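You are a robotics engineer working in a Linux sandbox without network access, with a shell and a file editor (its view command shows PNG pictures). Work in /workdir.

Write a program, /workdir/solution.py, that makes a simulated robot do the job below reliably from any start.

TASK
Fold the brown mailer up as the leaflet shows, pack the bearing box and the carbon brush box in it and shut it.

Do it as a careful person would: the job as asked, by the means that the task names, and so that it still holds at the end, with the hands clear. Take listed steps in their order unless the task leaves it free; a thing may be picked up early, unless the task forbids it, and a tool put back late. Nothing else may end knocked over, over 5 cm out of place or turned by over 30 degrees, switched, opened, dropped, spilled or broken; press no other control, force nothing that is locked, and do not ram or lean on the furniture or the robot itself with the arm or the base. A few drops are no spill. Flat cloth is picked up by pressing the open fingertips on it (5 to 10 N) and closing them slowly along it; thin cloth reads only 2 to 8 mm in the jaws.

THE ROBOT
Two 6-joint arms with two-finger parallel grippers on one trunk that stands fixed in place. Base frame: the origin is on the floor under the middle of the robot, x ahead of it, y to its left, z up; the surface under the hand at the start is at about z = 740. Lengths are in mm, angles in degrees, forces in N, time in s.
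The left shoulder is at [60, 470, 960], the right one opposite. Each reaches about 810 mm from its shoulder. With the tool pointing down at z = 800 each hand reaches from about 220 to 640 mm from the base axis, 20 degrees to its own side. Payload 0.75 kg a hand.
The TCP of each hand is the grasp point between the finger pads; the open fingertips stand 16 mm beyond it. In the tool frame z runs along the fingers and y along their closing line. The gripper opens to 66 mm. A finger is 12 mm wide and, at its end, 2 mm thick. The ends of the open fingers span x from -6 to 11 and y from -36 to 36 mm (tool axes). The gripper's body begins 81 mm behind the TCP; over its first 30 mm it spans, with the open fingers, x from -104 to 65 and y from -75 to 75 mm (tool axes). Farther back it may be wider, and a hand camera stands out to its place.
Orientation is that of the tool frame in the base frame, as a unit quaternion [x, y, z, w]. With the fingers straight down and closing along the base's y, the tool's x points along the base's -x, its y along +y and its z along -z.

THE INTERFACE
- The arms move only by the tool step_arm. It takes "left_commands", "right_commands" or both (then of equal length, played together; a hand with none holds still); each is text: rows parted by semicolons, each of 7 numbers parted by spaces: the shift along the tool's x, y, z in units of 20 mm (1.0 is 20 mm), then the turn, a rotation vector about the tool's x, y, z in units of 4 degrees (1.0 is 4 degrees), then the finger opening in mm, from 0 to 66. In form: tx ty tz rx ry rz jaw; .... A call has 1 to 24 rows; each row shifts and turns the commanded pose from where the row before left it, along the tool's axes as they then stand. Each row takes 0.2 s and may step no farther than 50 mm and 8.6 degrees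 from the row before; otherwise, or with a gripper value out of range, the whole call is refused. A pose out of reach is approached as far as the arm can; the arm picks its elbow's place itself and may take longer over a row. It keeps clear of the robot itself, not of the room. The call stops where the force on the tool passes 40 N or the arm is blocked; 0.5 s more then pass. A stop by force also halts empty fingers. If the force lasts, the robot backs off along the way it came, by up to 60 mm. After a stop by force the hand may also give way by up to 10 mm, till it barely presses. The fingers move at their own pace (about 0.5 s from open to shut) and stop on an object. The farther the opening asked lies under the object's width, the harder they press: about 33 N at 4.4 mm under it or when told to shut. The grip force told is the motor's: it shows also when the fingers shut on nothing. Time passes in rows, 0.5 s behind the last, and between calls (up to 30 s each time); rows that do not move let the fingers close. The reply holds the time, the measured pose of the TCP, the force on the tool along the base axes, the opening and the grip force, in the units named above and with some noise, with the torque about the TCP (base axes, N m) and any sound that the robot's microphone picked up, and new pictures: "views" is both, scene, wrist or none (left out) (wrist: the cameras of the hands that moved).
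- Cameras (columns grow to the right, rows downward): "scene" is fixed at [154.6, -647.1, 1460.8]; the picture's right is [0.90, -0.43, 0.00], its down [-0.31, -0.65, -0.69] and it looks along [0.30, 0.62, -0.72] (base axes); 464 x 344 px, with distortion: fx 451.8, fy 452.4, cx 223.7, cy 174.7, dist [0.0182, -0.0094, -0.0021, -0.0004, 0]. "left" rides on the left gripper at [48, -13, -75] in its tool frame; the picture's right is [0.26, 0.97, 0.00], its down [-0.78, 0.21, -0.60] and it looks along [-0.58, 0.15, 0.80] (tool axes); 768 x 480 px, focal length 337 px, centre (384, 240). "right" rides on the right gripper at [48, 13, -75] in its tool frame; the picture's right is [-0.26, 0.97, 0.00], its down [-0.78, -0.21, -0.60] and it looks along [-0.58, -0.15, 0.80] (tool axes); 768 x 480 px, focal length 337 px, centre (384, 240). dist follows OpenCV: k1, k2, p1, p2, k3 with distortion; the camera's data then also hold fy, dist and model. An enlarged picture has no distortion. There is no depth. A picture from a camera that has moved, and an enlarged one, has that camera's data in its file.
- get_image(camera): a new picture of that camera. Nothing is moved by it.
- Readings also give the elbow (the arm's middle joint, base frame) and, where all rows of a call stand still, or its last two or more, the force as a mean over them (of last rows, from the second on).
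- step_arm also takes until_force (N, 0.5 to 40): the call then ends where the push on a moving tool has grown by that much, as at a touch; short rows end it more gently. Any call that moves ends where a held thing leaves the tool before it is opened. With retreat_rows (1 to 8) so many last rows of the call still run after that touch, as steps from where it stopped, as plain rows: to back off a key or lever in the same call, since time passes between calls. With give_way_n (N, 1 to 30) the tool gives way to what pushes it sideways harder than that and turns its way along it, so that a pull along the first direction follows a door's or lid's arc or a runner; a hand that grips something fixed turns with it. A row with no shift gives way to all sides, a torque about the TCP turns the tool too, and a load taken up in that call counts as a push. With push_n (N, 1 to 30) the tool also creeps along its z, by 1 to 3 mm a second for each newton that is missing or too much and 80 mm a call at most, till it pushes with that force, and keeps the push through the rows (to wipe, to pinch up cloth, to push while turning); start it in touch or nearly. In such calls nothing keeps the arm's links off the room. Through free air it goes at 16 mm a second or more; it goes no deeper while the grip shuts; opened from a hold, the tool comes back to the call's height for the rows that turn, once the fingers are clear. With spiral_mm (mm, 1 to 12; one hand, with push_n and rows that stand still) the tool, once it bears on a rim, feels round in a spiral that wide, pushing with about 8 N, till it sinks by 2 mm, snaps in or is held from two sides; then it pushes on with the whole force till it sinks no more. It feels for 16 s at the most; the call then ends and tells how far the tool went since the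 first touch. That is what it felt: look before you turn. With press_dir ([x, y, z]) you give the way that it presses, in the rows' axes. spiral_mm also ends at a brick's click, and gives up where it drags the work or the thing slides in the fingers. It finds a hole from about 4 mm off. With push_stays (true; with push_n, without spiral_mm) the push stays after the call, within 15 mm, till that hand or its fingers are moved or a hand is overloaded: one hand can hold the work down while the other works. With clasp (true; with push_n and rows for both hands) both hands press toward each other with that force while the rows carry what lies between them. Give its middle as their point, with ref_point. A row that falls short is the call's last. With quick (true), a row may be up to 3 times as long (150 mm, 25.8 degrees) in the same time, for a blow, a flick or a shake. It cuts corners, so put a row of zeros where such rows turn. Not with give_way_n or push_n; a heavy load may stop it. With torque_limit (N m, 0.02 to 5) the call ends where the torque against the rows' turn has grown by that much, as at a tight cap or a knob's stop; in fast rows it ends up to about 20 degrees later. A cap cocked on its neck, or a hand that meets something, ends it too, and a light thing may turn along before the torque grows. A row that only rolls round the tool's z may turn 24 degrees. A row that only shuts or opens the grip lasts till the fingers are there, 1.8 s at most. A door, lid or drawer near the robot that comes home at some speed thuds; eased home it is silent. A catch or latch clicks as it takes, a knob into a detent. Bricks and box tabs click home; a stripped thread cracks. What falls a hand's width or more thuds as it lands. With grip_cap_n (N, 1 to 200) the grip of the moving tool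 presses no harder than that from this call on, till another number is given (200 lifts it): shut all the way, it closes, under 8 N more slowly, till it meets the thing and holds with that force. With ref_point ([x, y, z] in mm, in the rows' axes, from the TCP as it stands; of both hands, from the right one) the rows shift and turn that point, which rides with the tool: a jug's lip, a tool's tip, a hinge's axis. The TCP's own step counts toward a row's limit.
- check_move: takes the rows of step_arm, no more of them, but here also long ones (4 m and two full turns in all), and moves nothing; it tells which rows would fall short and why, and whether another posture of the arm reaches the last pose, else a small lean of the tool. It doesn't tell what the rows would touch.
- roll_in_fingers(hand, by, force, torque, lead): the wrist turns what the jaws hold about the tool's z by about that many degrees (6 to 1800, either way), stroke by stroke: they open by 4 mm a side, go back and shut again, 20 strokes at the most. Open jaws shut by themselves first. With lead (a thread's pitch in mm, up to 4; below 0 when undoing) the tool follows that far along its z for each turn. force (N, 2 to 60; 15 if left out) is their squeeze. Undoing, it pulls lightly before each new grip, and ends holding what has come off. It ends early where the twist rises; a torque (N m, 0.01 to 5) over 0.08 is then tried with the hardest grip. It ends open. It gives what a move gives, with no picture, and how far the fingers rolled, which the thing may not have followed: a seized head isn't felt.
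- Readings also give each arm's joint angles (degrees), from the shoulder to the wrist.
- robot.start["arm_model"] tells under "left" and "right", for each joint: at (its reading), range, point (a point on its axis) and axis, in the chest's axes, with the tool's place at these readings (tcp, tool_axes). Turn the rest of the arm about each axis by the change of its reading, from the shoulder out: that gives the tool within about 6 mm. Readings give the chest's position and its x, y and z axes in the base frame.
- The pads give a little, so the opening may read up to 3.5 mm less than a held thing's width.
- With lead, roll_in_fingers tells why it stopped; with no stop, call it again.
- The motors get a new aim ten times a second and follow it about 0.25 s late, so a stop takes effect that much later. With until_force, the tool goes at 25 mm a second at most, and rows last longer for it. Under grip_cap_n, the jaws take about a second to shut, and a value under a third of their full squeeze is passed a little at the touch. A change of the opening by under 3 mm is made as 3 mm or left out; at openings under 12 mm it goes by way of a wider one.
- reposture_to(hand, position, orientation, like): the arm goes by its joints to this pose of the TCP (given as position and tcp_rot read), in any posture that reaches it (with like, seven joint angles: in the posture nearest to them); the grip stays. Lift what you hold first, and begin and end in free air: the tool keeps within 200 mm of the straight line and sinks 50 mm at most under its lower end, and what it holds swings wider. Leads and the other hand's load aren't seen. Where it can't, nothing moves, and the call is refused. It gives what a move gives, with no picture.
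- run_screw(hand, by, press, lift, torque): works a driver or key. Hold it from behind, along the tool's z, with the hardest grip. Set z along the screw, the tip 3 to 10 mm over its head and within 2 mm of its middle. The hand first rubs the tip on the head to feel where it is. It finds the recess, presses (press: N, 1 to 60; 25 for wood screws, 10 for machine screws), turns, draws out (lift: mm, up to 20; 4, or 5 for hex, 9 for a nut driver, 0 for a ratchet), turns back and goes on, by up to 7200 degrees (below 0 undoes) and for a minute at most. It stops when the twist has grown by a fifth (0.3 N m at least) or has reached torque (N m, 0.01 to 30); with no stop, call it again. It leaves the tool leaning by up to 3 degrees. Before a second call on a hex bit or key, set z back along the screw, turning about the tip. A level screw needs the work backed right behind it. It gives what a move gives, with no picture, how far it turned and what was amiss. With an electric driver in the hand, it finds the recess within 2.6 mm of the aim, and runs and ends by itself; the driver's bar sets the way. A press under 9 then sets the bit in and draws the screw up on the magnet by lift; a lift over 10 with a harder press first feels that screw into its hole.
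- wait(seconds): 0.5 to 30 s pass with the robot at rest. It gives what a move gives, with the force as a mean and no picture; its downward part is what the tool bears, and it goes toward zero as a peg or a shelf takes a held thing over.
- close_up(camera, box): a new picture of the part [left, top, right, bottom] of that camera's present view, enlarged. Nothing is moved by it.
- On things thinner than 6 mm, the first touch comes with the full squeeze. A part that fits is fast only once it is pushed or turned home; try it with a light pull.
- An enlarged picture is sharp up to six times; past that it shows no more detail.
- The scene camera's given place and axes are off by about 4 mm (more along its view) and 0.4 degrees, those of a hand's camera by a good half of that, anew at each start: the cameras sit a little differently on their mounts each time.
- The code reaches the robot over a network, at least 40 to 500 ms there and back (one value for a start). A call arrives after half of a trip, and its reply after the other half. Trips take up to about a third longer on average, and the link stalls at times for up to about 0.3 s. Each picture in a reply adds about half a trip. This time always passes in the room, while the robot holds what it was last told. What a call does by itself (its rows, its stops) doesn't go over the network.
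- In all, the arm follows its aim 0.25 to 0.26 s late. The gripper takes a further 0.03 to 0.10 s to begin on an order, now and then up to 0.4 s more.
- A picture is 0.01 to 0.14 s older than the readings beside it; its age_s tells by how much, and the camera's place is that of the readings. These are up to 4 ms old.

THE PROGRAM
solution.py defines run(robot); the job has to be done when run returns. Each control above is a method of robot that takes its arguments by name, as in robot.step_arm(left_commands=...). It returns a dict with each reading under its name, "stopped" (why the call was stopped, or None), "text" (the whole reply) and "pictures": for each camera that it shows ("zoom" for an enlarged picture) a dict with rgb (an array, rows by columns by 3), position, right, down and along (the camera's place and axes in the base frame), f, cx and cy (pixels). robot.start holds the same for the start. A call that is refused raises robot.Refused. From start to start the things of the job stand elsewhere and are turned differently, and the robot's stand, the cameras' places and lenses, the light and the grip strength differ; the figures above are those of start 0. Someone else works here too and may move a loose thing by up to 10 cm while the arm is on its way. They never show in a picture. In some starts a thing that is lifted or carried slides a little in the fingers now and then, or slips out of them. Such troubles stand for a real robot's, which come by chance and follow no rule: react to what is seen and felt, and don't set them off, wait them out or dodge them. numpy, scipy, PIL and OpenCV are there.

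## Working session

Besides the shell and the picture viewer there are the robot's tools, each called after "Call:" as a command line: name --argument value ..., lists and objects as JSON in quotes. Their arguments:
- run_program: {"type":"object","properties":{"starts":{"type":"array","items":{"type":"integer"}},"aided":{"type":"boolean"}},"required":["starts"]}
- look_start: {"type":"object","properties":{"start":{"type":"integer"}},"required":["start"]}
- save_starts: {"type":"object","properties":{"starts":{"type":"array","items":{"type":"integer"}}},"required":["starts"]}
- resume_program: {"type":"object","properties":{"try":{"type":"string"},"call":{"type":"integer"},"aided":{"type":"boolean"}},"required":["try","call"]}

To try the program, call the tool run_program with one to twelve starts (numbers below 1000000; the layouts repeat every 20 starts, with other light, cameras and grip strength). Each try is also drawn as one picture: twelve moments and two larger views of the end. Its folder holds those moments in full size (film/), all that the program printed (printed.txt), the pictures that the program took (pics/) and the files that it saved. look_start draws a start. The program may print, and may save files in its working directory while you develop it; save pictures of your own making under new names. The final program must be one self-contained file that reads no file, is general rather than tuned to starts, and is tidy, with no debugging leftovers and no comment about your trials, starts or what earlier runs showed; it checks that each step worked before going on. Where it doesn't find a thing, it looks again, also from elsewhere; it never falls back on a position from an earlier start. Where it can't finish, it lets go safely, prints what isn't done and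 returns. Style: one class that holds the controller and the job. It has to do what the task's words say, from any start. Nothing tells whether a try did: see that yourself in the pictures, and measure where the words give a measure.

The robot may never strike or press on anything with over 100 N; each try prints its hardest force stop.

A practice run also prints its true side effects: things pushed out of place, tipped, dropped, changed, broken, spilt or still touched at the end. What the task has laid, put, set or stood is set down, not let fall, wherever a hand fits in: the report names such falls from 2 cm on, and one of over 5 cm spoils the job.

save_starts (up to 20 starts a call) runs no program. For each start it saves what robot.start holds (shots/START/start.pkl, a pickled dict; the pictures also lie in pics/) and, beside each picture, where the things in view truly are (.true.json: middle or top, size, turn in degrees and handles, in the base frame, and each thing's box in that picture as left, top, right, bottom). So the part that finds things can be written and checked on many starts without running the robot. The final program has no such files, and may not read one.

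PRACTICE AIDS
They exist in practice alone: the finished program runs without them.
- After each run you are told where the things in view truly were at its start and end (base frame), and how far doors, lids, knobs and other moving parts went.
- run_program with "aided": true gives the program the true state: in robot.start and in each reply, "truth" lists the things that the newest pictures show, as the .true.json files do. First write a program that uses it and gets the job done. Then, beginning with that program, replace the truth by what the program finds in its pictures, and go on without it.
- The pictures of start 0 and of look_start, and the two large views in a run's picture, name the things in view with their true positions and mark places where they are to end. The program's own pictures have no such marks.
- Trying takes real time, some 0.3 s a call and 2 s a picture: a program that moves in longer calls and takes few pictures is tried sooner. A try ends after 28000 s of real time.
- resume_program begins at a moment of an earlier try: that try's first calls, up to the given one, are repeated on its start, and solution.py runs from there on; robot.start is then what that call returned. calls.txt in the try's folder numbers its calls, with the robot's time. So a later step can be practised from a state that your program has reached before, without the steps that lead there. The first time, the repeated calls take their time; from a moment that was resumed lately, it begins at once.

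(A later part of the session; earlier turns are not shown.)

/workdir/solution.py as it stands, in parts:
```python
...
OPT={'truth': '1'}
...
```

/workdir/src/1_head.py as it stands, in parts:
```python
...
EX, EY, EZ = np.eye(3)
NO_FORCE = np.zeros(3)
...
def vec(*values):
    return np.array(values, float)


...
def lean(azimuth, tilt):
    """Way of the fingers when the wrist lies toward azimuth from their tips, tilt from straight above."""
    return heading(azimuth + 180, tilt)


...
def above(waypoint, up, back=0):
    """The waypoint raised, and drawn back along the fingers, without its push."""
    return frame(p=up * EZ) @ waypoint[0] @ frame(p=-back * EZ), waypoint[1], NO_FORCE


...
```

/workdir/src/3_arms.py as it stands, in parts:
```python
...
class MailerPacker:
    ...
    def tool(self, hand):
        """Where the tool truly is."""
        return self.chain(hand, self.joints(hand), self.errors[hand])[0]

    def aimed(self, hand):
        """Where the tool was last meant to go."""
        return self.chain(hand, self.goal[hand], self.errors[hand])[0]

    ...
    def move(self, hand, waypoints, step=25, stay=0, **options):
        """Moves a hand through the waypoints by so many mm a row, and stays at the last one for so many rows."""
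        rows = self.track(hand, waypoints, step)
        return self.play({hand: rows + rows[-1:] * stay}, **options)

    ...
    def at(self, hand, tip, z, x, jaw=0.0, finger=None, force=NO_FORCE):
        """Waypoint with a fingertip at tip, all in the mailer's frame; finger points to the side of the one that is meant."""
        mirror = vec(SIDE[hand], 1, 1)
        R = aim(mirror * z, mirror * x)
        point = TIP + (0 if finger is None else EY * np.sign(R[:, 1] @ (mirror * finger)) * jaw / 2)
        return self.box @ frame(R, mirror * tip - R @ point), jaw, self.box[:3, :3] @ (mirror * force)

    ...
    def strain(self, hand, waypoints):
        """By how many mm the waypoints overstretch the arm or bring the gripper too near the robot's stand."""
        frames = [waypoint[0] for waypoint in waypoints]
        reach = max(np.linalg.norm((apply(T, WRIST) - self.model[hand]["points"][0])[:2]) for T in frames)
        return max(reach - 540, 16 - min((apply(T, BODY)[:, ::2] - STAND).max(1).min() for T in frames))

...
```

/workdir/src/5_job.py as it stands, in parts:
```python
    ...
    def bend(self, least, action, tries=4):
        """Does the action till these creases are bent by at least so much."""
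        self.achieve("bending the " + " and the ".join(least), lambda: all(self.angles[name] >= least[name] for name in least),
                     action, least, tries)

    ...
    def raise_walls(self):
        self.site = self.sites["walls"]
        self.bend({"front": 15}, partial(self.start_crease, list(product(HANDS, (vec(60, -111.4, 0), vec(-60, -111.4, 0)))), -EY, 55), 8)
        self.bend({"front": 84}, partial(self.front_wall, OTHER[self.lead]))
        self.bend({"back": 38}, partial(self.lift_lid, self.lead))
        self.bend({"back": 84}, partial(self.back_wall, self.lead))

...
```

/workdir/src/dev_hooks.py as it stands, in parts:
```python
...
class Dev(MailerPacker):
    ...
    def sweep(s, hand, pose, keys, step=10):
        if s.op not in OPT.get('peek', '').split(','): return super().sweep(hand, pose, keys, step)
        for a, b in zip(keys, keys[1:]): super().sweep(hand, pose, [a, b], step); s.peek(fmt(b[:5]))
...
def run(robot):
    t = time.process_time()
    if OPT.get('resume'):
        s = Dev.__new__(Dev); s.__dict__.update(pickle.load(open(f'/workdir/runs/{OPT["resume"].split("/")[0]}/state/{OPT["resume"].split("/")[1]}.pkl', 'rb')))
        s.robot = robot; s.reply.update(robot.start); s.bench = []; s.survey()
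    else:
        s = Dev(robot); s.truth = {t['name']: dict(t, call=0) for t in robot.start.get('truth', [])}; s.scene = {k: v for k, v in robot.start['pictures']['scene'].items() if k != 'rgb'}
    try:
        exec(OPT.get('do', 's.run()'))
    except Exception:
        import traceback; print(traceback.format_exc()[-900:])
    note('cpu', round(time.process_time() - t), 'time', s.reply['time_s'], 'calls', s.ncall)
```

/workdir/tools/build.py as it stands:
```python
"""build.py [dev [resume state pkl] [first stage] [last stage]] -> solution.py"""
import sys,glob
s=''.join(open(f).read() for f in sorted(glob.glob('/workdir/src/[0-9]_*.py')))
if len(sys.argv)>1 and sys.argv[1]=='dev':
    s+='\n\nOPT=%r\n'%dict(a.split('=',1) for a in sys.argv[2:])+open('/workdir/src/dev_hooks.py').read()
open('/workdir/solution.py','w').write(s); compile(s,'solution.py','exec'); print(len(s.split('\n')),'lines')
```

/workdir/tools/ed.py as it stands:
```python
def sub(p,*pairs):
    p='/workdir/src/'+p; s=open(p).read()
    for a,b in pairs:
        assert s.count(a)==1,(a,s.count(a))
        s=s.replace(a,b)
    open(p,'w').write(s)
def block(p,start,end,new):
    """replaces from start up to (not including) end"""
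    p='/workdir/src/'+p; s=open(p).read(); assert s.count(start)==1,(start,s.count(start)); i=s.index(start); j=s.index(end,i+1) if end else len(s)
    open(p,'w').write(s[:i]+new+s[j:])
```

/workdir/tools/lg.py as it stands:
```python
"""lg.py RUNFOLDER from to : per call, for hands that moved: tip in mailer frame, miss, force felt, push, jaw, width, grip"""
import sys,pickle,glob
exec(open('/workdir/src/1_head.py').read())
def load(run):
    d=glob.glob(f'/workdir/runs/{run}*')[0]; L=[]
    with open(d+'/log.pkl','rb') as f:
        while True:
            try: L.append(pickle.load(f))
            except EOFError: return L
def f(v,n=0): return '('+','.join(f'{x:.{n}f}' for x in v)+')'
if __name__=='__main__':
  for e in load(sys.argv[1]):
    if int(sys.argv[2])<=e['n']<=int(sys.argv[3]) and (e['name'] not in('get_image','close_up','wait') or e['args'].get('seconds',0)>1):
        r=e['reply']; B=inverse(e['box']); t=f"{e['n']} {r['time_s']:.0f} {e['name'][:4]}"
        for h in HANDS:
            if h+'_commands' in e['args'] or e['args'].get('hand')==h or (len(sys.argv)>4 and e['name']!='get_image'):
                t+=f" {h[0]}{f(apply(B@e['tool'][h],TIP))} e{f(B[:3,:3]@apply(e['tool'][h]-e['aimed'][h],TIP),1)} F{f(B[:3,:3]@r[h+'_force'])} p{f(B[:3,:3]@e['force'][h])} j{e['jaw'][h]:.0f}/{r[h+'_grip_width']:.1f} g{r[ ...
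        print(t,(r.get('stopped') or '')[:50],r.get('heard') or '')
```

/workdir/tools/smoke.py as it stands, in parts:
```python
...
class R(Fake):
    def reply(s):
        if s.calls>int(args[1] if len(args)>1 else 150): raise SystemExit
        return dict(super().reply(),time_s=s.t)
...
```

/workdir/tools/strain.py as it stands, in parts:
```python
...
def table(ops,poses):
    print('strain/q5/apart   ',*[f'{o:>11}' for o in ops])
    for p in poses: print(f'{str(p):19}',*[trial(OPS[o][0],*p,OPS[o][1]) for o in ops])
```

```bash
cd /workdir; cat > tools/dv.sh <<'E'
#!/bin/bash
# dv.sh run [from call]: compact dev.txt
for d in /workdir/runs/$1*; do echo "== $(basename $d)"; sed -e 's/: the force on the tool passed its limit at/ F/; s/ (the readings are from after the stop)//; s/; the commanded pose is now the measured one//; s/the held thing left the tool/left tool/' $d/dev.txt | grep -v "^PRINT Trouble: a move was stopped\|^  errors" | awk -v from=${2:-0} '/^\[/{n=substr($1,2)+0; if(n>=from)on=1} on' | sed -e ':a;N;$!ba;s/\n  */ |/g' | cut -c1-${3:-330}; done
E
chmod +x tools/dv.sh; tools/dv.sh 066
```

```text
== 066_start17
[0] calibrate try0 |look 76 t100 (342,22,-87) off(0.2,-0.4,-0.1)
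[76] start_crease B try0 |98  stopped in row 3 (left hand): left tool |look 108 t146 (333,22,-85) off(0.2,-1.2,-0.4) B12/?
[108] start_crease B try1 |look 138 t191 (323,22,-85) off(0.3,-0.9,-0.0) B22/?
[138] choose_sites try0 |lead left |look 158 t218 (323,22,-85) off(-0.2,-0.6,-0.1)
[158] make_room bearing box try0 |bearing box (441,350,81) off (-1.1,0.7,-0.5) age 0 |look 185 t261 (323,22,-85) off(-0.1,-0.4,-0.1)
[185] make_room bearing box try1 |bearing box (420,393,1) off (1.5,1.5,-0.3) age 0 |look 194 t273 (323,22,-85) off(0.2,-0.4,-0.1)
[194] make_room carbon brush box try0 |carbon brush box (426,-277,112) off (-2.7,-0.5,-0.3) age 0 |look 203 t287 (323,22,-85) off(0.0,-0.6,-0.1)
[203] drag try0 |look 221 t315 (365,10,-91) off(0.7,-0.4,-0.8)
[221] start_crease li try0 |244  stopped in row 3 (left hand): left tool |look 254 t367 (366,4,-90) off(0.7,-0.8,-0.4) li18/21
[254] start_crease ri try0 |look 286 t416 (368,14,-90) off(0.1,-0.8,-0.3) ri22/22
[286] drag try0 |look 306 t446 (387,28,-78) off(0.5,-0.8,-0.1)
[306] start_crease F try0 |look 330 t481 (387,28,-78) off(0.8,-0.7,0.1) F4/?
[330] start_crease F try1 |352  stopped in row 3 (left hand): left tool |look 362 t527 (396,29,-78) off(1.0,-1.2,-0.3) F20/?
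[362] front_wall right F try0 |look 397 t591 (396,31,-77) off(0.2,-0.7,-0.0) F92/?
[397] lift_lid left B try0 |look 426 t647 (395,29,-77) off(1.0,-0.3,-0.3) B35/?
[426] lift_lid left B try1 |look 455 t703 (394,27,-77) off(-0.1,-0.2,-0.1) B38/?
[455] lift_lid left B try2 |look 483 t758 (392,26,-77) off(0.1,-1.0,-0.2) B39/?
[483] back_wall left B try0 |look 516 t823 (390,25,-76) off(0.8,-0.1,-0.4) B87/?
[516] shift try0 |look 536 t856 (385,0,-87) off(-0.0,-0.5,-0.4)
[536] ears left lfe lbe try0 |look 574 t932 (384,-4,-88) off(0.8,-0.8,0.1) lfe71/? lbe94/?
[574] ears right rfe rbe try0 |look 614 t1011 (383,1,-87) off(0.2,-0.1,0.0) rfe93/90 rbe96/?
[614] side_wall left lo lt li try0 |look 654 t1085 (380,-2,-87) off(1.1,-1.2,-0.8) lo50/50 lt62/57 li69/37
[654] side_wall left lo lt li try1 |675  stopped in row 8 (left hand) F 40 N |look 690 t1152 (379,-6,-88) off(-0.2,-0.1,-0.5) lo50/50 lt43/57 li51/36
[690] side_wall left lo lt li try2 |711  stopped in row 8 (left hand) F 40 N |look 726 t1220 (378,-10,-88) off(0.7,-0.5,-0.3) lo50/? lt53/57 li40/36
[726] side_wall left lo lt li try3 |748  stopped in row 8 (left hand) F 40 N |look 763 t1287 (377,-13,-89) off(0.3,-0.6,-1.0) lo50/50 lt64/57 li50/36
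PRINT Stopped, as bending the left outer and the left top and the left inner didn't work. Not done: rolling the side walls over, packing the two boxes, shutting the lid.
cpu 19 time 1287.4 calls 763
== 066_start18
[0] calibrate try0 |look 78 t91 (350,138,-93) off(0.0,0.0,-0.1)
[78] start_crease B try0 |look 109 t136 (341,140,-92) off(0.4,0.2,-0.6) B14/?
[109] choose_sites try0 |lead left |look 129 t158 (340,139,-92) off(0.7,-0.4,-0.6)
[129] make_room bearing box try0 |bearing box (472,331,39) off (0.7,-2.0,-0.7) age 0
PRINT Trouble: the bearing box is no longer where it was |look 145 t177 (341,140,-92) off(0.3,0.1,-0.6)
[145] make_room bearing box try1 |bearing box (472,330,39) off (0.3,-2.2,-0.7) age 0
PRINT Trouble: the bearing box is no longer where it was |look 161 t196 (341,139,-92) off(0.6,0.1,-0.6)
[161] make_room bearing box try2 |bearing box (472,331,39) off (0.6,-2.3,-0.6) age 0
PRINT Trouble: the bearing box is no longer where it was |look 177 t215 (341,139,-92) off(0.4,0.1,-0.7)
[177] make_room bearing box try3 |bearing box (472,331,39) off (0.5,-2.0,-0.6) age 0
PRINT Trouble: the bearing box is no longer where it was |look 193 t233 (340,139,-92) off(0.5,-0.1,-0.6)
[193] make_room bearing box try4 |bearing box (472,331,39) off (0.5,-2.2,-0.6) age 0
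PRINT Trouble: the bearing box is no longer where it was |look 209 t252 (341,139,-92) off(0.5,0.1,-0.6)
PRINT Stopped, as moving the bearing box aside didn't work. Not done: starting the creases, raising the front and back walls, turning the ears in, rolling the side walls over, packing the two boxes, shutting the lid.
cpu 11 time 252.0 calls 209
== 066_start2
[0] calibrate try0 |look 78 t91 (343,-143,-105) off(-0.1,0.3,0.0)
[78] start_crease B try0 |look 109 t132 (339,-141,-106) off(0.4,-0.1,0.5) B8/9
[109] start_crease B try1 |131  stopped in row 3 (right hand): left tool |look 141 t174 (324,-139,-107) off(0.6,0.0,-0.0) B20/20
[141] choose_sites try0 |lead right |look 161 t197 (324,-139,-107) off(0.6,0.0,0.0)
[161] make_room bearing box try0 |bearing box (417,165,4) off (-0.9,-2.5,0.7) age 0 |look 190 t238 (324,-139,-107) off(1.0,0.3,-0.0)
[190] make_room bearing box try1 |bearing box (523,232,-0) off (-1.3,0.9,0.2) age 0 |look 199 t250 (324,-139,-107) off(0.6,0.2,-0.0)
[199] make_room carbon brush box try0 |carbon brush box (421,-438,87) off (-2.0,-1.2,0.2) age 0 |look 208 t260 (324,-139,-107) off(0.6,0.3,-0.0)
[208] drag try0 |look 226 t288 (365,-9,-90) off(-0.3,-0.9,0.1)
[226] start_crease li try0 |look 257 t330 (364,-7,-91) off(-0.3,-0.5,-0.0) li19/20
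[257] start_crease ri try0 |look 290 t373 (366,-9,-91) off(-0.2,-0.8,0.6) ri19/20
[290] drag try0 |look 309 t401 (391,-31,-102) off(-0.5,-0.7,0.1)
[309] start_crease F try0 |look 336 t436 (392,-29,-102) off(-0.7,-1.4,0.1) F6/?
[336] start_crease F try1 |356  stopped in row 3 (right hand): left tool |look 366 t476 (400,-30,-102) off(-1.1,-1.1,0.6) F18/?
[366] drag try0 |look 385 t503 (388,-31,-102) off(-1.5,-0.8,0.3)
[385] front_wall left F try0 |look 420 t560 (388,-33,-103) off(-0.3,-0.8,0.8) F94/?
[420] lift_lid right B try0 |look 448 t611 (386,-31,-103) off(-0.5,-0.7,0.3) B34/?
[448] lift_lid right B try1 |look 476 t661 (384,-27,-103) off(-0.7,-1.2,0.3) B36/?
[476] lift_lid right B try2 |look 504 t712 (382,-25,-103) off(-0.6,-1.0,0.3) B37/?
[504] lift_lid right B try3 |look 533 t763 (380,-24,-103) off(-0.2,-0.6,0.4) B38/?
[533] shift try0 |look 548 t784 (388,-29,-102) off(-0.6,-0.7,-0.0)
[548] back_wall right B try0 |look 580 t843 (387,-29,-103) off(-0.3,-1.1,0.2) B87/?
[580] shift try0 |look 602 t870 (386,-11,-88) off(-0.5,-0.6,0.2)
[602] ears left lfe lbe try0 |623  stopped in row 6 (left hand) F 41 N |look 637 t931 (389,-28,-97) off(-0.1,-1.3,0.1) F94/? lfe-14/-14 lbe94/?
[637] shift try1 |look 657 t956 (384,-9,-88) off(-0.5,-0.7,0.6)
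[657] ears left lfe lbe try1 |look 696 t1028 (383,-13,-89) off(-0.3,-0.5,0.3) lfe81/92 lbe96/92
[696] ears right rfe rbe try0 |look 736 t1103 (382,-9,-88) off(0.3,-0.8,0.5) rfe90/89 rbe92/85
[736] side_wall left lo lt li try0 |look 777 t1172 (379,-10,-87) off(-0.6,-1.2,-0.1) lo50/50 lt42/56 li91/38
[777] side_wall left lo lt li try1 |798  stopped in row 8 (left hand) F 41 N |look 813 t1233 (380,-14,-88) off(-0.5,-0.9,-0.1) lo50/50 lt38/56 li58/38
[813] side_wall left lo lt li try2 |834  stopped in row 8 (left hand) F 40 N |look 849 t1293 (380,-18,-89) off(-0.4,-0.4,-0.1) lo50/50 lt35/56 li61/38
[849] side_wall left lo lt li try3 |871  stopped in row 8 (left hand) F 40 N |look 886 t1354 (379,-22,-90) off(-0.9,-0.8,0.1) lo50/50 lt37/56 li71/38
PRINT Stopped, as bending the left outer and the left top and the left inner didn't work. Not done: rolling the side walls over, packing the two boxes, shutting the lid.
cpu 22 time 1354.1 calls 886
== 066_start3
[0] calibrate try0 |look 79 t92 (405,-137,-92) off(-0.3,-0.2,-0.0)
[79] start_crease B try0 |98  stopped in row 3 (right hand): left tool |look 108 t131 (396,-137,-93) off(-0.4,0.4,-0.2) B14/?
[108] choose_sites try0 |lead right |look 128 t154 (396,-137,-93) off(0.2,0.4,-0.2)
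[128] make_room bearing box try0 |bearing box (519,159,75) off (2.0,-0.5,0.2) age 0 |look 154 t189 (396,-137,-93) off(-0.5,0.4,-0.1)
[154] make_room bearing box try1 |bearing box (541,189,-0) off (2.0,-0.7,-0.2) age 0 |look 163 t201 (395,-137,-93) off(-0.4,0.1,-0.1)
[163] make_room carbon brush box try0 |carbon brush box (518,-420,29) off (-0.3,2.6,0.6) age 0 |look 172 t211 (396,-137,-93) off(-0.6,0.4,-0.2)
[172] drag try0 |look 190 t238 (365,-9,-90) off(-0.5,0.3,0.4)
[190] start_crease li try0 |210  stopped in row 3 (left hand): left tool |look 220 t281 (366,-16,-89) off(0.2,-0.1,0.6) li15/20
[220] start_crease ri try0 |look 253 t324 (366,-17,-88) off(-0.4,-0.2,0.5) ri18/20
[253] drag try0 |look 271 t350 (390,-30,-102) off(-0.1,-0.1,-0.2)
[271] start_crease F try0 |290  stopped in row 3 (right hand): left tool |look 300 t387 (397,-27,-103) off(0.6,-0.8,0.2) F13/?
[300] start_crease F try1 |look 318 t411 (398,-27,-103) off(0.2,-0.8,0.1) F14/?
[318] drag try2 |look 335 t437 (390,-30,-102) off(-0.6,-0.2,0.3)
[335] start_crease F try2 |look 352 t459 (391,-30,-102) off(-0.6,-0.4,0.2) F13/?
[352] start_crease F try3 |look 369 t482 (391,-31,-102) off(-0.2,-0.3,0.3) F14/?
[369] start_crease F try4 |look 387 t505 (392,-31,-102) off(-0.2,0.4,0.3) F14/?
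[387] start_crease F try5 |look 404 t527 (392,-31,-102) off(0.0,0.3,0.3) F13/?
[404] start_crease F try6 |look 421 t549 (393,-31,-102) off(-1.0,-0.3,0.2) F15/?
[421] start_crease F try7 |look 439 t572 (394,-31,-102) off(-0.8,-0.4,0.2) F16/?
[439] front_wall left F try0 |LOOK FAILED |look 487 t648 (398,-34,-104) off(0.0,0.0,-0.0) F88/88 lfe-25/-15 rfe-25/-15
[487] shift try0 |LOOK FAILED |look 518 t691 (386,-30,-103) off(0.0,0.0,-0.0) F88/76
[518] lift_lid right B try0 |look 546 t740 (384,-27,-101) off(-0.4,-0.1,0.0) B34/?
[546] lift_lid right B try1 |look 575 t791 (382,-25,-101) off(-0.6,-0.2,0.0) B36/?
[575] lift_lid right B try2 |look 604 t841 (381,-23,-101) off(0.1,-0.1,0.2) B38/?
[604] lift_lid right B try3 |look 632 t891 (380,-21,-101) off(-0.6,-0.3,0.1) B39/?
[632] shift try0 |look 650 t915 (388,-29,-102) off(0.0,-0.4,0.2) F88/?
[650] back_wall right B try0 |look 681 t973 (386,-29,-102) off(0.0,0.1,0.6) B87/?
[681] shift try0 |look 698 t995 (385,-11,-88) off(-0.3,-0.2,0.5)
[698] ears left lfe lbe try0 |look 738 t1067 (384,-14,-89) off(0.1,-0.8,-0.3) lfe68/90 lbe91/88
[738] ears right rfe rbe try0 |look 778 t1140 (384,-10,-88) off(0.2,-0.3,0.1) rfe73/90 rbe92/89
[778] side_wall left lo lt li try0 |look 818 t1207 (382,-11,-87) off(0.3,-0.4,0.6) lo50/50 lt32/56 li99/37
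[818] side_wall left lo lt li try1 |840  stopped in row 8 (left hand) F 40 N
REFUSED reposture_to {'hand': 'left', 'position': [342.65663613629056, 236.23406815714043, 1016.3342633228647], 'orientation': [0.6403636417207962, -0.48433852133957705, 0.5052176105277483, 0.31639495748400354], 'like': [14.627925691121437, -11.541094853155535, 0.0, 142.55625791276245, -80.62263408705263, -52.04937389557746, -13
[855] side_wall left lo lt li try2 |look 895 t1333 (381,-21,-89) off(0.0,0.1,0.4) lo51/51 lt11/13 li74/72
[895] side_wall left lo lt li try3 |look 936 t1400 (381,-24,-89) off(-0.1,0.6,-0.1) lo50/51 lt17/16 li73/74
PRINT Stopped, as bending the left outer and the left top and the left inner didn't work. Not done: rolling the side walls over, packing the two boxes, shutting the lid.
cpu 25 time 1400.4 calls 936
```

```bash
cd /workdir; python3 tools/lg.py 066_start17 616 648 all | cut -c1-200; ls dev; grep -n "def side_wall" -A62 dev/job.py 2>/dev/null | head -90
```

```text
616 1017 step l(-225,-29,267) e(-0.7,-1.8,0.8) F(0,1,-2) p(0,0,0) j66/66.0 g0 r(28,-26,18) e(-0.0,-0.9,0.9) F(4,-3,1) p(0,0,0) j0/0.0 g16  
619 1020 step l(-226,-30,267) e(-1.0,-2.2,0.7) F(1,1,-1) p(0,0,0) j66/66.0 g0 r(27,-25,5) e(-0.8,-0.3,0.8) F(3,-3,2) p(0,0,0) j0/0.0 g16  
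620 1022 step l(-226,-30,267) e(-1.0,-2.2,0.8) F(0,2,-0) p(0,0,0) j66/66.0 g0 r(27,-26,5) e(-0.8,-1.3,0.1) F(-9,9,18) p(0,0,-20) j0/0.0 g16  
621 1022 step l(-226,-30,267) e(-1.1,-2.3,0.9) F(0,1,-1) p(0,0,0) j66/66.0 g0 r(27,-26,5) e(-0.7,-1.5,0.0) F(-10,9,21) p(0,0,-24) j0/0.0 g17  
622 1023 step l(-226,-30,267) e(-1.1,-2.3,0.9) F(0,1,-1) p(0,0,0) j66/66.0 g0 r(27,-27,5) e(-0.6,-1.6,0.0) F(-11,9,25) p(0,0,-27) j0/0.0 g16  
623 1026 repo l(-199,-2,93) e(0.3,0.9,0.2) F(-2,-2,0) p(0,0,0) j66/66.0 g0 r(28,-27,5) e(-0.3,-1.8,-0.1) F(-8,6,24) p(0,0,-27) j0/0.0 g17  
624 1029 step l(-175,-3,18) e(0.3,-0.0,1.6) F(-2,-2,2) p(0,0,0) j66/66.0 g0 r(28,-27,5) e(-0.0,-1.9,-0.0) F(-8,7,24) p(0,0,-27) j0/0.0 g17  
625 1030 step l(-170,-3,15) e(-1.3,0.2,-0.7) F(-4,-2,2) p(0,0,0) j66/66.0 g0 r(28,-27,5) e(0.1,-2.0,-0.1) F(-8,6,25) p(0,0,-27) j0/0.0 g16  
626 1032 step l(-155,-4,49) e(-1.4,1.3,-0.1) F(-1,-0,-3) p(0,0,0) j60/60.5 g0 r(28,-27,5) e(0.2,-2.1,-0.1) F(-8,6,24) p(0,0,-27) j0/0.0 g16  
627 1034 step l(-127,-7,80) e(-2.7,1.5,-0.4) F(-5,-2,1) p(0,0,0) j40/40.5 g0 r(28,-28,5) e(0.4,-2.5,-0.1) F(-9,8,27) p(0,0,-27) j0/0.0 g17  
628 1036 step l(-87,-9,95) e(-1.7,1.5,1.2) F(-4,-3,3) p(0,0,0) j26/26.5 g1 r(29,-28,5) e(0.6,-2.7,-0.1) F(-9,8,25) p(0,0,-27) j0/0.0 g16  
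629 1039 step l(-44,-9,88) e(0.4,1.5,2.2) F(-5,-3,2) p(0,0,0) j26/26.5 g0 r(29,-28,5) e(0.8,-2.8,-0.1) F(-9,7,25) p(0,0,-27) j0/0.0 g17  
630 1044 step l(-196,-15,40) e(-0.2,0.0,0.5) F(-3,-2,2) p(0,0,0) j66/66.0 g0 r(29,-28,5) e(1.0,-2.7,-0.1) F(-9,7,26) p(0,0,-27) j0/0.0 g17  
631 1047 step l(-155,-13,65) e(0.6,-0.2,0.4) F(-3,-3,1) p(1,-0,-0) j66/66.0 g0 r(29,-28,5) e(1.2,-2.8,-0.1) F(-7,7,24) p(0,0,-27) j0/0.0 g16  
632 1049 step l(-114,-13,65) e(-0.6,-1.7,-0.8) F(-7,-2,3) p(3,-0,-5) j66/65.5 g0 r(29,-28,5) e(1.3,-2.9,-0.2) F(-8,6,25) p(0,0,-27) j0/0.0 g16  
633 1051 step l(-108,-13,57) e(-0.8,-1.5,-0.5) F(-3,-3,7) p(0,-0,-8) j66/66.0 g0 r(29,-28,5) e(1.4,-2.9,-0.2) F(-7,8,25) p(0,0,-27) j0/0.0 g17  
634 1052 step l(-110,-12,46) e(-4.8,-1.3,-1.8) F(3,-2,8) p(-4,-0,-7) j66/66.0 g0 r(29,-28,5) e(1.4,-2.9,-0.2) F(-8,7,23) p(0,0,-27) j0/0.0 g16  
635 1054 step l(-108,-11,42) e(-3.0,-0.3,0.8) F(4,-1,8) p(-5,-0,-5) j66/66.0 g0 r(30,-28,5) e(1.5,-3.0,-0.2) F(-7,6,26) p(0,0,-27) j0/0.0 g16  
636 1056 step l(-88,-10,26) e(-4.6,0.8,-0.2) F(-2,-3,3) p(-3,0,-3) j44/44.5 g1 r(29,-28,5) e(1.5,-3.1,-0.2) F(-6,5,25) p(0,0,-27) j0/0.0 g16  
637 1058 step l(-85,-10,24) e(-2.2,1.5,1.6) F(-1,-2,4) p(-4,-0,-2) j28/28.2 g1 r(30,-28,5) e(1.7,-3.3,-0.1) F(-7,6,24) p(0,0,-27) j0/0.0 g16  
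638 1059 step l(-82,-10,25) e(5.2,1.0,3.9) F(4,-0,5) p(-2,0,-0) j17/20.0 g8 r(30,-29,5) e(1.6,-3.5,-0.1) F(-7,6,25) p(0,0,-27) j0/0.0 g17  
639 1061 step l(-82,-10,25) e(8.0,0.6,4.6) F(4,0,0) p(0,0,0) j10/19.5 g21 r(30,-29,5) e(1.5,-3.6,-0.1) F(-6,5,27) p(0,0,-27) j0/0.0 g16  
640 1062 step l(-82,-10,25) e(8.0,0.5,4.5) F(11,6,7) p(0,0,-2) j7/19.5 g21 r(30,-29,5) e(1.5,-3.7,-0.1) F(-8,6,25) p(0,0,-27) j0/0.0 g17  
641 1064 step l(-82,-11,25) e(7.8,0.3,4.7) F(13,8,13) p(0,0,-10) j6/19.2 g20 r(29,-29,5) e(1.4,-3.8,-0.1) F(-8,6,24) p(0,0,-27) j0/0.0 g17  
642 1066 step l(-82,-11,25) e(7.7,0.1,4.7) F(13,9,16) p(0,0,-16) j3/19.0 g20 r(29,-29,5) e(1.4,-3.7,-0.1) F(-7,6,24) p(0,0,-27) j0/0.0 g17  
643 1068 step l(-79,-12,27) e(2.8,-0.8,1.6) F(1,0,-2) p(0,0,0) j30/30.5 g1 r(30,-29,5) e(1.5,-3.7,-0.2) F(-6,4,26) p(0,0,-27) j0/0.0 g17  
644 1069 step l(-91,-10,100) e(-1.0,1.4,-0.2) F(-0,0,-2) p(0,0,0) j30/30.0 g0 r(30,-29,5) e(1.6,-3.7,-0.1) F(-5,4,26) p(0,0,-27) j0/0.0 g16  
645 1072 step l(-90,-9,103) e(-0.1,2.3,2.2) F(0,-0,-1) p(0,0,0) j30/30.0 g0 r(26,-25,17) e(-1.7,0.4,0.2) F(-2,3,-2) p(0,0,0) j0/0.0 g16  
646 1073 step l(-90,-8,104) e(0.0,2.6,2.9) F(-0,0,-1) p(0,0,0) j30/30.0 g0 r(52,-30,119) e(0.3,0.8,-1.3) F(-3,2,-2) p(0,0,0) j0/0.0 g16  
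647 1076 repo l(-230,-27,267) e(-0.5,0.5,0.6) F(1,3,-0) p(0,0,0) j30/30.0 g0 r(52,-30,120) e(1.1,0.6,-0.9) F(-2,2,-1) p(0,0,0) j0/0.0 g17  
648 1078 step l(-230,-27,267) e(-0.8,0.6,0.7) F(1,3,0) p(0,0,0) j66/66.0 g0 r(53,-30,120) e(1.2,0.7,-0.7) F(-3,2,-3) p(0,0,0) j0/0.0 g16  
__pycache__
base.py
calib.py
core.py
dbg.py
exp.py
flat.py
job.py
job_063.py
model.py
356:    def side_wall(self, hand):
357-        def pose(finger, outer, top, inner, r, gap, depth, tilt, roll, jaw, push=0):
358-            F = fold_blank({"right outer": outer, "right top": top, "right inner": inner})["right inner"]
359-            z = lean(0, tilt)
360-            return self.at(hand, apply(F, [155.1 + r, -11, -gap]) + depth * z, z, turn(-EZ * roll) @ EY, jaw, finger * EX, push * F[:3, 2])
361-
362-        lift = [(1, 0, 0, 24, 60, 0, 17, 15, 15, 66), (1, 0, 0, 24, 52, 0, 14, 15, 15, 66), (1, 12, 8, 34, 52, 0, 14, 12, 12, 60),
363-                (1, 35, 14, 42, 38, 0, 0, 12, 8, 40), (1, 65, 14, 44, 38, 0, 0, 12, 4, 26), (1, 92, 14, 44, 38, 0, 0, 12, 4, 26)]
364-        over = [(-1, 35, 2, 25, 18, 12, 0, 12, 8, 66, 0), (-1, 60, 8, 34, 16, 2, 0, 12, 4, 66, 1), (-1, 90, 15, 42, 14, 1, 0, 12, 0, 66, 6),
365-                (-1, 90, 45, 42, 14, 1, 0, 12, 0, 66, 8), (-1, 90, 75, 42, 14, 1, 0, 12, 0, 66, 8), (-1, 90, 90, 42, 16, 1, 0, 12, 0, 66, 7),
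366-                (-1, 90, 90, 50, 36, 0, 0, 10, 0, 44, 4), (-1, 90, 80, 75, 38, 0, 0, 6, 0, 28, 4), (-1, 90, 75, 95, 38, 0, 0, 2, 0, 17, 2),
367-                (-1, 90, 90, 90, 36, 0, 0, 0, 0, 10, 0)]
368-        self.hold(OTHER[hand], 28, -25, -13, 20, roll=194)
369-        above = [pose(1, 0, 0, 24, 64, 0, -60, 15, 15, 66), pose(*lift[0])]
370-        self.travel(hand, above + [pose(*key) for key in lift + over])
371-        self.move(step=15, **{hand: above})
372-        self.sweep(hand, pose, lift)
373-        self.move(step=15, **{hand: [pose(*lift[-2])] + [pose(1, 38, 2, 25, 38, 4, depth, 12, 8, 40) for depth in (0, -40)]
374-                              + [pose(-1, 35, 2, 25, 38, 14, -45, 12, 8, 66), pose(-1, 35, 2, 25, 38, 14, 0, 12, 8, 66), pose(*over[0])]})
375-        self.sweep(hand, pose, over, step=6)
376-        T = self.aimed(hand)
377-        for jaw, down in (7, 2), (6, 10), (3, 16):
378-            self.move(hold=3, **{hand: [(T, jaw, -down * EZ)]}); self.watch(hand, jaw)
379-        self.move(hold=2, **{hand: [(self.tool(hand), 30, NO_FORCE)]})
380-        self.move(**{hand: [(frame(p=80 * EZ) @ T, 30, NO_FORCE)]})
381-        self.let_go(OTHER[hand])
382-
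383-    def click(self, hand):
384-        """Presses on top of a rolled side wall till its tabs are home."""
385-        def pose(z, push=0):
386-            return self.at(hand, vec(87.5, -11, z), lean(0, 0), EY, 0, force=-push * EZ)
387-
388-        self.travel(hand, [pose(130), pose(58)])
389-        self.move(**{hand: [pose(66)]})
390-        self.settle(hand)
391-        self.move(step=3, hold=2, **{hand: [pose(58, 3), pose(58, 20)]})
392-        self.move(step=5, **{hand: [pose(66)]})
393-        self.move(**{hand: [pose(130)]})
394-
395-    def pack(self, hand, place, width, turns, spot):
396-        """Takes a small box that stands at place and sets it down at a spot of the mailer's floor."""
397-        R = aim(lean(-90, 12), x=EY)
398-        grasp = frame(R, vec(0, 0, 6) - R @ TIP)
399-
400-        def pose(base, up, jaw, ahead=0):
401-            return base @ frame(p=(0, ahead, up)) @ grasp, jaw, NO_FORCE
402-
403-        target = self.box @ frame(p=(*spot, BOARD))
404-
405-        def course(hand, quarter):
406-            start = place @ frame(turn(EZ * quarter))
407-            return [pose(start, 110, 66), pose(start, 0, 66)]
408-
409-        way = self.best_way([(hand, quarter) for quarter in turns], course)
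410-        print('pack', way)
411-        start = place @ frame(turn(EZ * way[1]))
412-        self.travel(hand, course(*way))
413-        self.move(**{hand: [pose(start, 30, 66)]})
414-        self.settle(hand)
415-        self.move(step=8, **{hand: [pose(start, 0, 66)]})
416-        self.move(cap=20, hold=5, **{hand: [pose(start, 0, 0)]})
417-        self.move(step=15, **{hand: [pose(start, 110, 0)]})
418-        if self.watch: self.watch(hand, 1)
```

```bash
cd /workdir; ls runs | tail -22 | tr '\n' ' '; for r in 057 058; do echo; echo == $r; cut -c1-190 runs/${r}_start17/printed.txt | grep -n "" | tail -48; done
```

```text
056_start17 057_start17 058_start17 059_start17 060_start17 061_start17 062_start17 063_start17 064_start17 064_start18 064_start2 064_start3 064_start6 064_start9 065_start17 065_start2 065_start6 065_start9 066_start17 066_start18 066_start2 066_start3 
== 057
1:378 (60, 8, 34, 16) ri30 ro65 rt3 box[373, 10, 741]-86  r:(123,-12,71) F(3,-2,1) w66/0
2:380 (90, 15, 42, 14) rbe91 rfe94 ri44 ro91 rt13 box[373, 10, 741]-86  r:(82,-13,69) F(9,-3,2) w65/0
3:382 (90, 45, 42, 14) rfe96 ri49 rt46 box[373, 10, 741]-86  r:(77,-13,63) F(5,-3,7) w66/0
4:384 (90, 75, 42, 14) rbe89 rfe91 ri52 ro87 rt80 box[373, 11, 741]-86  r:(76,-13,53) F(-2,-1,9) w66/0
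5:386 (90, 90, 42, 16) ri63 rt84 box[373, 11, 741]-86  r:(77,-12,47) F(-4,-1,9) w66/0
6:388 (90, 90, 50, 36) ri68 box[373, 11, 741]-86  r:(67,-12,26) F(3,-3,2) w45/1
7:390 (90, 80, 75, 38) ri78 rt87 box[373, 11, 741]-86  r:(73,-11,22) F(3,-4,2) w28/1
8:392 (90, 75, 95, 38) ri82 rt84 box[373, 11, 741]-86  r:(74,-12,22) F(-3,-1,-0) w18/4
9:394 (90, 90, 90, 36) ri105 ro90 rt70 box[373, 11, 741]-86  r:(81,-12,23) F(0,-1,5) w12/8
10:396 7 ri109 box[373, 11, 741]-86  r:(82,-12,23) F(-5,5,11) w10/9
11:398 6 ri102 rt79 box[373, 11, 741]-86  r:(82,-12,21) F(-4,4,10) w9/12
12:400 3  box[373, 11, 741]-86  r:(82,-12,21) F(-8,6,14) w9/16
13:405 side ri100 box[373, 10, 741]-86 
14:MARK sideright call 407

== 058
1:413 SOUND click, click
2:414 3 B87 rt81 box[373, 10, 741]-86  r:(88,-12,59) F(-1,1,14) w0/17
3:80.6 98.5 90.4
4:416 8 ri98 box[373, 10, 741]-86  r:(87,-12,59) F(2,-1,14) w0/16
5:81.7 97.5 90.5
6:418 14 ri96 rt84 box[373, 10, 741]-86  r:(87,-12,59) F(-3,3,16) w0/16
7:83.5 95.7 90.4
8:420 20 ri88 rt92 box[373, 10, 741]-86  r:(88,-12,58) F(-3,5,20) w0/16
9:92.3 88.2 89.5
10:422 26 ri86 rt95 box[373, 10, 742]-86 tilt1  r:(88,-12,57) F(-2,5,28) w0/16
11:95.0 85.5 89.6
12:424 31  box[373, 10, 743]-86 tilt1  r:(88,-12,57) F(-3,6,35) w0/16
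13:95.1 85.4 89.5
14:427   box[371, 7, 742]-86 
15:95.1 85.4 89.5
16:MARK pressed call 428
17:448 (90, 90, 50, 36) lfe89 li63 lo88 lt86 box[370, 5, 741]-86  l:(-66,-10,29) F(-3,-2,2) w44/0
18:450 (90, 80, 75, 38) li72 lt90 box[370, 5, 741]-86  l:(-73,-10,23) F(-3,-2,3) w29/0
19:452 (90, 75, 95, 38) li77 lt87 box[370, 5, 741]-86  l:(-74,-11,23) F(3,-1,0) w19/5
20:454 (90, 90, 90, 36) li91 lt78 box[370, 5, 741]-86  l:(-80,-11,24) F(-1,-1,2) w16/13
21:456 7 li95 lt75 box[370, 5, 741]-86  l:(-80,-11,24) F(3,1,12) w14/21
22:458 6 li107 lo90 lt74 box[369, 5, 741]-86  l:(-82,-11,23) F(6,5,11) w9/11
23:460 3 li101 lt79 box[369, 5, 741]-86  l:(-83,-11,23) F(9,7,16) w9/16
24:465 side li100 box[369, 6, 741]-86 
25:MARK sideleft call 467
```

```bash
cd /workdir; python3 - <<'E'
exec(open('tools/ed.py').read())
sub('5_job.py',
('''                (-1, 90, 90, 50, 36, 0, 0, 10, 0, 44, 4), (-1, 90, 80, 75, 38, 0, 0, 6, 0, 28, 4), (-1, 90, 75, 95, 38, 0, 0, 2, 0, 17, 2),
                (-1, 90, 90, 90, 36, 0, 0, 0, 0, 10, 0)]
''','''                (-1, 90, 90, 50, 42, 0, 0, 8, 0, 48, 4), (-1, 90, 90, 72, 44, 0, 0, -2, 0, 26, 3)]
'''),
('''        T = self.aimed(hand)
        for jaw, push in (7, 2), (6, 10), (3, 16):
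            self.move(hand, [(T, jaw, -push * EZ)], stay=3)
        self.move(hand, [(self.tool(hand), 30, NO_FORCE)], stay=2)
        self.move(hand, [above((T, 30), 80)])
''','''        self.sweep(hand, pinch, [(85, -2, 20, 0), (86, -2, 3, 0)])
        for _ in range(3):
            self.sweep(hand, pinch, [(86, -2, 3, 0), (89, 10, 3, -2), (90, -4, 3, 10)])
            if self.reply[hand + "_grip_width"] < 12:
                break
        self.sweep(hand, pinch, [(90, -4, 3, 10), (90, -4, 3, 16), (90, 0, 30, 0)])
        self.move(hand, [above(pinch(90, 0, 30, 0), 85)])
'''),
('''        lift = [(1, 0, 0, 24, 60,''','''        def pinch(x, tilt, jaw, push):
            return self.at(hand, vec(x, -11, 15), lean(0, tilt), EY, jaw, force=-push * EZ)

        lift = [(1, 0, 0, 24, 60,'''),
('''self.bend({"front": 15}''','''self.bend({"front": 11}'''),
('''self.bend({"back": 38}''','''self.bend({"back": 30}'''))
sub('dev_hooks.py',
('''        s = Dev.__new__(Dev); s.__dict__.update(pickle.load(open(f'/workdir/runs/{OPT["resume"].split("/")[0]}/state/{OPT["resume"].split("/")[1]}.pkl', 'rb')))
''','''        folder, n = next(r.split('/') for r in OPT['resume'].split(',') if r.split('/')[0].split('_')[1] == os.getcwd().split('_')[-1])
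        s = Dev.__new__(Dev); s.__dict__.update(pickle.load(open(f'/workdir/runs/{folder}/state/{n}.pkl', 'rb')))
'''))
E
python3 tools/build.py dev truth=1 peek=side_wall resume=066_start17/614,066_start2/736,066_start3/778 "do=s.attempt(partial(s.side_wall,'left')); s.attempt(partial(s.lock_side,'left')); s.attempt(partial(s.side_wall,'right')); s.attempt(partial(s.lock_side,'right'))"; sed -n '612,616p' runs/066_start17/calls.txt; python3 - <<'E'
import sys; sys.argv=['x']
exec(open('/workdir/tools/strain.py').read()); table(['lside','rside'],[(385,0,-88),(385,-10,-88)])
E
```

```text
1449 lines
612 1009.6 s get_image
613 1011.0 s wait
614 1011.3 s get_image
615 1014.2 s reposture_to
616 1016.6 s step_arm
strain/q5/apart          lside       rside
(385, 0, -88)       -40/ 31/  2 -38/ 30/  2
(385, -10, -88)     -33/ 30/  2 -46/ 31/  2
```

Call:
resume_program --try "066_start17" --call 614 --aided true

```text
start 17: the program ran to its end; ended at 1264 s after 167 calls; force stops 1, the hardest at 40 N; side effects: none; picture: runs/067_start17/film.png
truly, at the start (base frame, mm): brown mailer middle [345.0, 23.0, 741.0], turned -87.0 degrees; bearing box middle [443.0, 352.0, 749.0], turned 171.0 degrees; brown mailer inside top [349.0, 24.0, 743.0], turned -87.0 degrees; carbon brush box middle [431.0, -275.0, 748.0], turned 22.0 degrees; brown mailer right outer wall middle [352.0, -97.0, 741.0], turned to -0.0 degrees (shut 90.0, open 0.0); brown mailer right wall top middle [354.0, -128.0, 741.0], turned to 0.0 degrees (shut 90.0, open 0.0); brown mailer right inner wall middle [356.0, -159.0, 741.0], turned to 0.0 degrees (shut 90.0, open 0.0); brown mailer right front ear middle [269.0, -96.0, 741.0], turned to -0.0 degrees (shut 90.0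, open 0.0); brown mailer right back ear middle [434.0, -86.0, 741.0], turned to 0.0 degrees (shut 90.0, open 0.0); brown mailer front wall middle [262.0, 19.0, 741.0], turned to 0.0 degrees (shut 90.0, open 0.0); brown mailer back wall middle [429.0, 28.0, 741.0], turned to -0.0 degrees (shut 90.0, open 0.0); brown mailer left inner wall middle [335.0, 205.0, 741.0], turned to 0.0 degrees (shut 90.0, open 0.0); brown mailer right lid wing middle [518.0, -69.0, 741.0], turned to 0.0 degrees (shut 90.0, open 0.0); brown mailer left wall top middle [337.0, 175.0, 741.0], turned to 0.0 degrees (shut 90.0, open 0.0); brown mailer left back ear middle [421.0, 143.0, 741.0], turned to 0.0 degrees (shut 90.0, open 0.0); brown mailer left outer wall middle [338.0, 144.0, 741.0], turned to -0.0 degrees (shut 90.0, open 0.0)
truly, at the end (base frame, mm): brown mailer middle [350.0, -19.0, 798.0], turned -112.0 degrees; bearing box middle [422.0, 395.0, 749.0], turned -89.0 degrees; brown mailer inside top [352.0, -20.0, 794.0], turned -112.0 degrees; carbon brush box middle [431.0, -275.0, 748.0], turned 22.0 degrees; brown mailer right front ear middle [340.0, -113.0, 830.0], turned to 88.5 degrees (shut 90.0, open 0.0); brown mailer right wall top middle [343.0, -155.0, 798.0], turned to 54.2 degrees (shut 90.0, open 0.0); brown mailer right inner wall middle [369.0, -141.0, 798.0], turned to 41.7 degrees (shut 90.0, open 0.0); brown mailer right outer wall middle [327.0, -130.0, 798.0], turned to 49.2 degrees (shut 90.0, open 0.0); green plug middle [348.0, -368.0, 770.0], turned -90.0 degrees; black plug middle [310.0, -368.0, 770.0], turned -90.0 degrees; brown plug middle [386.0, -368.0, 770.0], turned -90.0 degrees; brown mailer left front ear middle [409.0, 54.0, 830.0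], turned to 89.5 degrees (shut 90.0, open 0.0); blue plug middle [424.0, -368.0, 770.0], turned -90.0 degrees; brown mailer front wall middle [376.0, -30.0, 855.0], turned to 89.4 degrees (shut 90.0, open 0.0); brown mailer left outer wall middle [412.0, 57.0, 798.0], turned to 89.5 degrees (shut 90.0, open 0.0); brown mailer left inner wall middle [409.0, 50.0, 798.0], turned to 88.4 degrees (shut 90.0, open 0.0)
truly, parts that move: brown mailer right outer wall turns from 90 (shut) to 0 (open) degrees: -0 at the start, -0.2 to 90.5 on the way, 49.2 at the end; brown mailer right wall top turns from 90 (shut) to 0 (open) degrees: 0 at the start, 0 to 98 on the way, 54.2 at the end; brown mailer right inner wall turns from 90 (shut) to 0 (open) degrees: 0 at the start, 0 to 76.8 on the way, 41.7 at the end; brown mailer right front ear turns from 90 (shut) to 0 (open) degrees: -0 at the start, -59.8 to 154.7 on the way, 88.5 at the end; brown mailer right back ear turns from 90 (shut) to 0 (open) degrees: 0 at the start, -29.6 to 154.1 on the way, 87.5 at the end; brown mailer front wall turns from 90 (shut) to 0 (open) degrees: 0 at the start, 0 to 155.3 on the way, 89.4 at the end; brown mailer back wall turns from 90 (shut) to 0 (open) degrees: -0 at the start, -0 to 148.8 on the way, 90.2 at the end; brown mailer left inner wall turns from 90 (shut) to 0 (open) degrees: 0 at the start, 0 to 109 on the way, 88.4 at the end
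Trouble: a move was stopped: stopped in row 2 (left hand): the force on the tool passed its limit at 40 N (the readings are from after the stop); the commanded pose is now the measured one
```

```bash
cd /workdir; ls runs | tail -1; cut -c1-170 runs/067*/dev.txt | sed -e 's/; the commanded pose is now the measured one//; s/ tilt 0.0//; s/   peek//' | sed -e 's/ [lr]F([-0-9,]*) w0 err([-0-9,]*)//'
```

```text
067_start17
[618] side_wall left try0
 629 (1,0,0,24,52) F90 B87 lfe89 lbe90 lo0 lt1 li22 lw1 rfe90 rbe88 ro0 rt1 box (2,-1,-0) tilt 0 lF(-5,-2,1) w66 err(-1,2,0)
 631 (1,12,8,34,52) F90 B87 lfe89 lbe90 lo13 lt6 li32 lw1 rfe90 rbe88 ro0 rt1 box (2,-1,-0) tilt 0 lF(-1,1,-3) w60 err(-1,1,0)
 633 (1,35,14,42,38) F90 B87 lfe89 lbe90 lo32 lt12 li44 lw1 rfe90 rbe88 ro0 rt1 box (2,-2,1) tilt 0 lF(-5,-2,1) w40 err(-2,2,-1)
 635 (1,65,14,44,38) F90 B87 L-1 lfe89 lbe90 lo62 lt12 li46 lw1 rfe90 rbe88 ro0 box (2,-2,1) tilt 0 lF(-5,-3,2) w26 err(-1,2,2)
 637 (1,92,14,44,38) F90 B87 L-1 lfe90 lbe90 lo90 lt11 li45 lw1 rfe90 rbe88 ro0 box (2,-2,1) tilt 0 lF(-4,-2,1) w26 err(-0,1,2)
 640 (-1,60,8,34,16) F90 B87 lfe90 lbe90 lo66 lt3 li26 lw1 rfe90 rbe88 ro0 rt1 box (3,-2,1) tilt 0 lF(-3,-2,0) w66 err(0,-0,0)
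 642 (-1,90,15,42,14) F90 B87 lfe90 lbe90 lo90 lt10 li37 lw1 rfe90 rbe88 ro0 rt1 box (3,-2,-0) tilt 0 lF(-6,-4,4) w66 err(-0,-2,-1)
 644 (-1,90,45,42,14) F90 B87 lfe90 lbe90 lo90 lt33 li48 lw1 rfe90 rbe88 ro0 rt1 box (3,-2,-0) tilt 0 lF(-3,-4,7) w66 err(-1,-2,-0)
 646 (-1,90,75,42,14) F90 B87 lfe89 lbe89 lo85 lt83 li44 lw1 rfe90 rbe88 ro0 rt1 box (3,-2,-0) tilt 0 lF(2,-2,8) w66 err(-5,-1,-2)
 648 (-1,90,90,42,16) F90 B87 lfe89 lbe89 lo88 lt88 li53 lw1 rfe90 rbe88 ro0 rt1 box (3,-2,-0) tilt 0 lF(4,-4,9) w66 err(-4,-1,1)
 650 (-1,90,90,50,42) F90 B87 lfe89 lbe90 lo89 lt98 li50 lw1 rfe90 rbe88 ro0 rt1 box (3,-2,-0) tilt 0 lF(-2,-2,2) w48 err(-4,1,-1)
 652 (-1,90,90,72,44) F90 B87 lfe89 lbe90 lo89 lt98 li62 lw1 rfe90 rbe88 ro0 rt1 box (3,-2,-0) tilt 0 lF(-1,-3,5) w27 err(2,1,5)
 654 (86,-2,3,0) F90 B87 lfe90 lbe90 lo89 lt85 li80 lw1 rfe90 rbe88 ro0 rt1 box (3,-3,1) tilt 0 lF(1,1,0) w18 err(3,1,6)
 656 (89,10,3,-2) F90 B87 lfe90 lbe90 lo90 lt70 li109 lw1 rfe90 rbe88 ro0 rt1 box (3,-3,1) tilt 0 lF(5,0,2) w12 err(4,1,7)
   657 click, click 
 658 (90,-4,3,10) F90 B87 lfe90 lbe90 lo90 lt81 li100 lw1 rfe90 rbe88 ro0 rt1 box (3,-3,1) tilt 0 lF(-2,-1,12) w9 err(3,1,4)
 660 (90,-4,3,16) F90 B87 lfe90 lbe90 lo90 lt81 li100 lw1 rfe90 rbe88 ro0 rt1 box (3,-3,1) tilt 0 lF(2,2,15) w9 err(3,1,4)
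 662 (90,0,30,0) F90 B88 lfe90 lbe90 lo90 lt83 li96 lw1 rfe90 rbe88 ro0 rt1 box (3,-3,1) tilt 0 lF(5,3,-1) w30 err(-0,1,0)
  look 673 t1092 (380,-3,-87) off(1.7,-0.4,-0.8) lt94/83
[673] lock_side left try0
  look 688 t1114 (379,0,-87) off(1.0,-0.9,-0.8) lt83/91
[688] side_wall right try0
 700 (1,0,0,24,52) F90 B88 lfe90 lbe90 lo90 lt91 li88 rfe90 rbe88 ro0 rt1 ri24 box (-3,-1,1) tilt 0 rF(2,-4,1) w66 err(2,-1,-0)
 702 (1,12,8,34,52) F90 B88 lfe90 lbe90 lo90 lt91 li88 rfe90 rbe88 ro12 rt6 ri35 box (-3,-1,1) tilt 0 rF(2,-0,-4) w60 err(1,-0,-1)
 704 (1,35,14,42,38) F90 lfe90 lbe90 lo90 lt91 li88 rfe90 rbe88 ro31 rt11 ri45 rw-0 box (-3,-1,1) tilt 0 rF(3,0,-1) w40 err(3,1,-2)
 706 (1,65,14,44,38) F90 B88 lfe90 lbe90 lo90 lt91 li88 rfe90 ro63 rt11 ri46 rw-0 box (-4,-1,1) tilt 0 rF(5,-4,2) w26 err(1,0,1)
 708 (1,92,14,44,38) F90 L-1 lfe90 lbe90 lo90 lt91 li88 rfe90 ro90 rt11 ri44 rw-0 box (-4,-2,1) tilt 0 rF(5,-4,1) w26 err(-1,1,3)
 711 (-1,60,8,34,16) F90 B88 lfe90 lbe90 lo90 lt91 li88 rfe90 rbe88 ro66 rt3 ri27 box (-4,-2,1) tilt 0 rF(3,-4,1) w66 err(-1,-0,1)
 713 (-1,90,15,42,14) F90 lfe90 lbe90 lo90 lt91 li88 rfe90 rbe90 ro90 rt10 ri36 rw-0 box (-4,-2,1) tilt 0 rF(6,-1,2) w66 err(-0,-3,-0)
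 715 (-1,90,45,42,14) F90 lfe90 lbe90 lo90 lt91 li88 rfe90 rbe90 ro90 rt32 ri49 rw-0 box (-4,-2,1) tilt 0 rF(4,-3,8) w66 err(-0,-2,-0)
 717 (-1,90,75,42,14) F90 B88 lfe90 lbe90 lo90 lt91 li88 rfe90 rbe89 ro85 rt82 ri45 box (-4,-2,1) tilt 0 rF(-2,-1,7) w66 err(4,-2,-2)
 719 (-1,90,90,42,16) F90 B88 lfe90 lbe90 lo90 lt91 li88 rfe89 rbe89 ro86 rt81 ri50 box (-4,-2,1) tilt 0 rF(-2,-2,10) w66 err(3,-1,3)
 721 (-1,90,90,50,42) F90 B88 lfe90 lbe90 lo90 lt91 li88 rfe89 rbe89 ro89 rt98 ri51 box (-4,-2,1) tilt 0 rF(3,-3,3) w48 err(4,0,-0)
 723 (-1,90,90,72,44) F90 B88 lfe90 lbe90 lo90 lt91 li88 rfe89 rbe89 ro89 rt98 ri62 box (-5,-2,1) tilt 0 rF(1,-3,5) w27 err(-2,0,6)
   724  stopped in row 2 (left hand): the force on the tool passed its limit at 40 N (the readings are from after the stop)
PRINT Trouble: a move was stopped: stopped in row 2 (left hand): the force on the tool passed its limit at 40 N (the readings are from after the stop); the commanded pose
  LOOK FAILED
  look 752 t1218 (342,-14,-115) off(0.0,0.0,-0.0) ro0/51 rt0/54 ri22/42
[752] lock_side right try0
  LOOK FAILED
  look 781 t1264 (347,-20,-112) off(0.0,0.0,-0.0)
cpu 4 time 1263.7 calls 781
```

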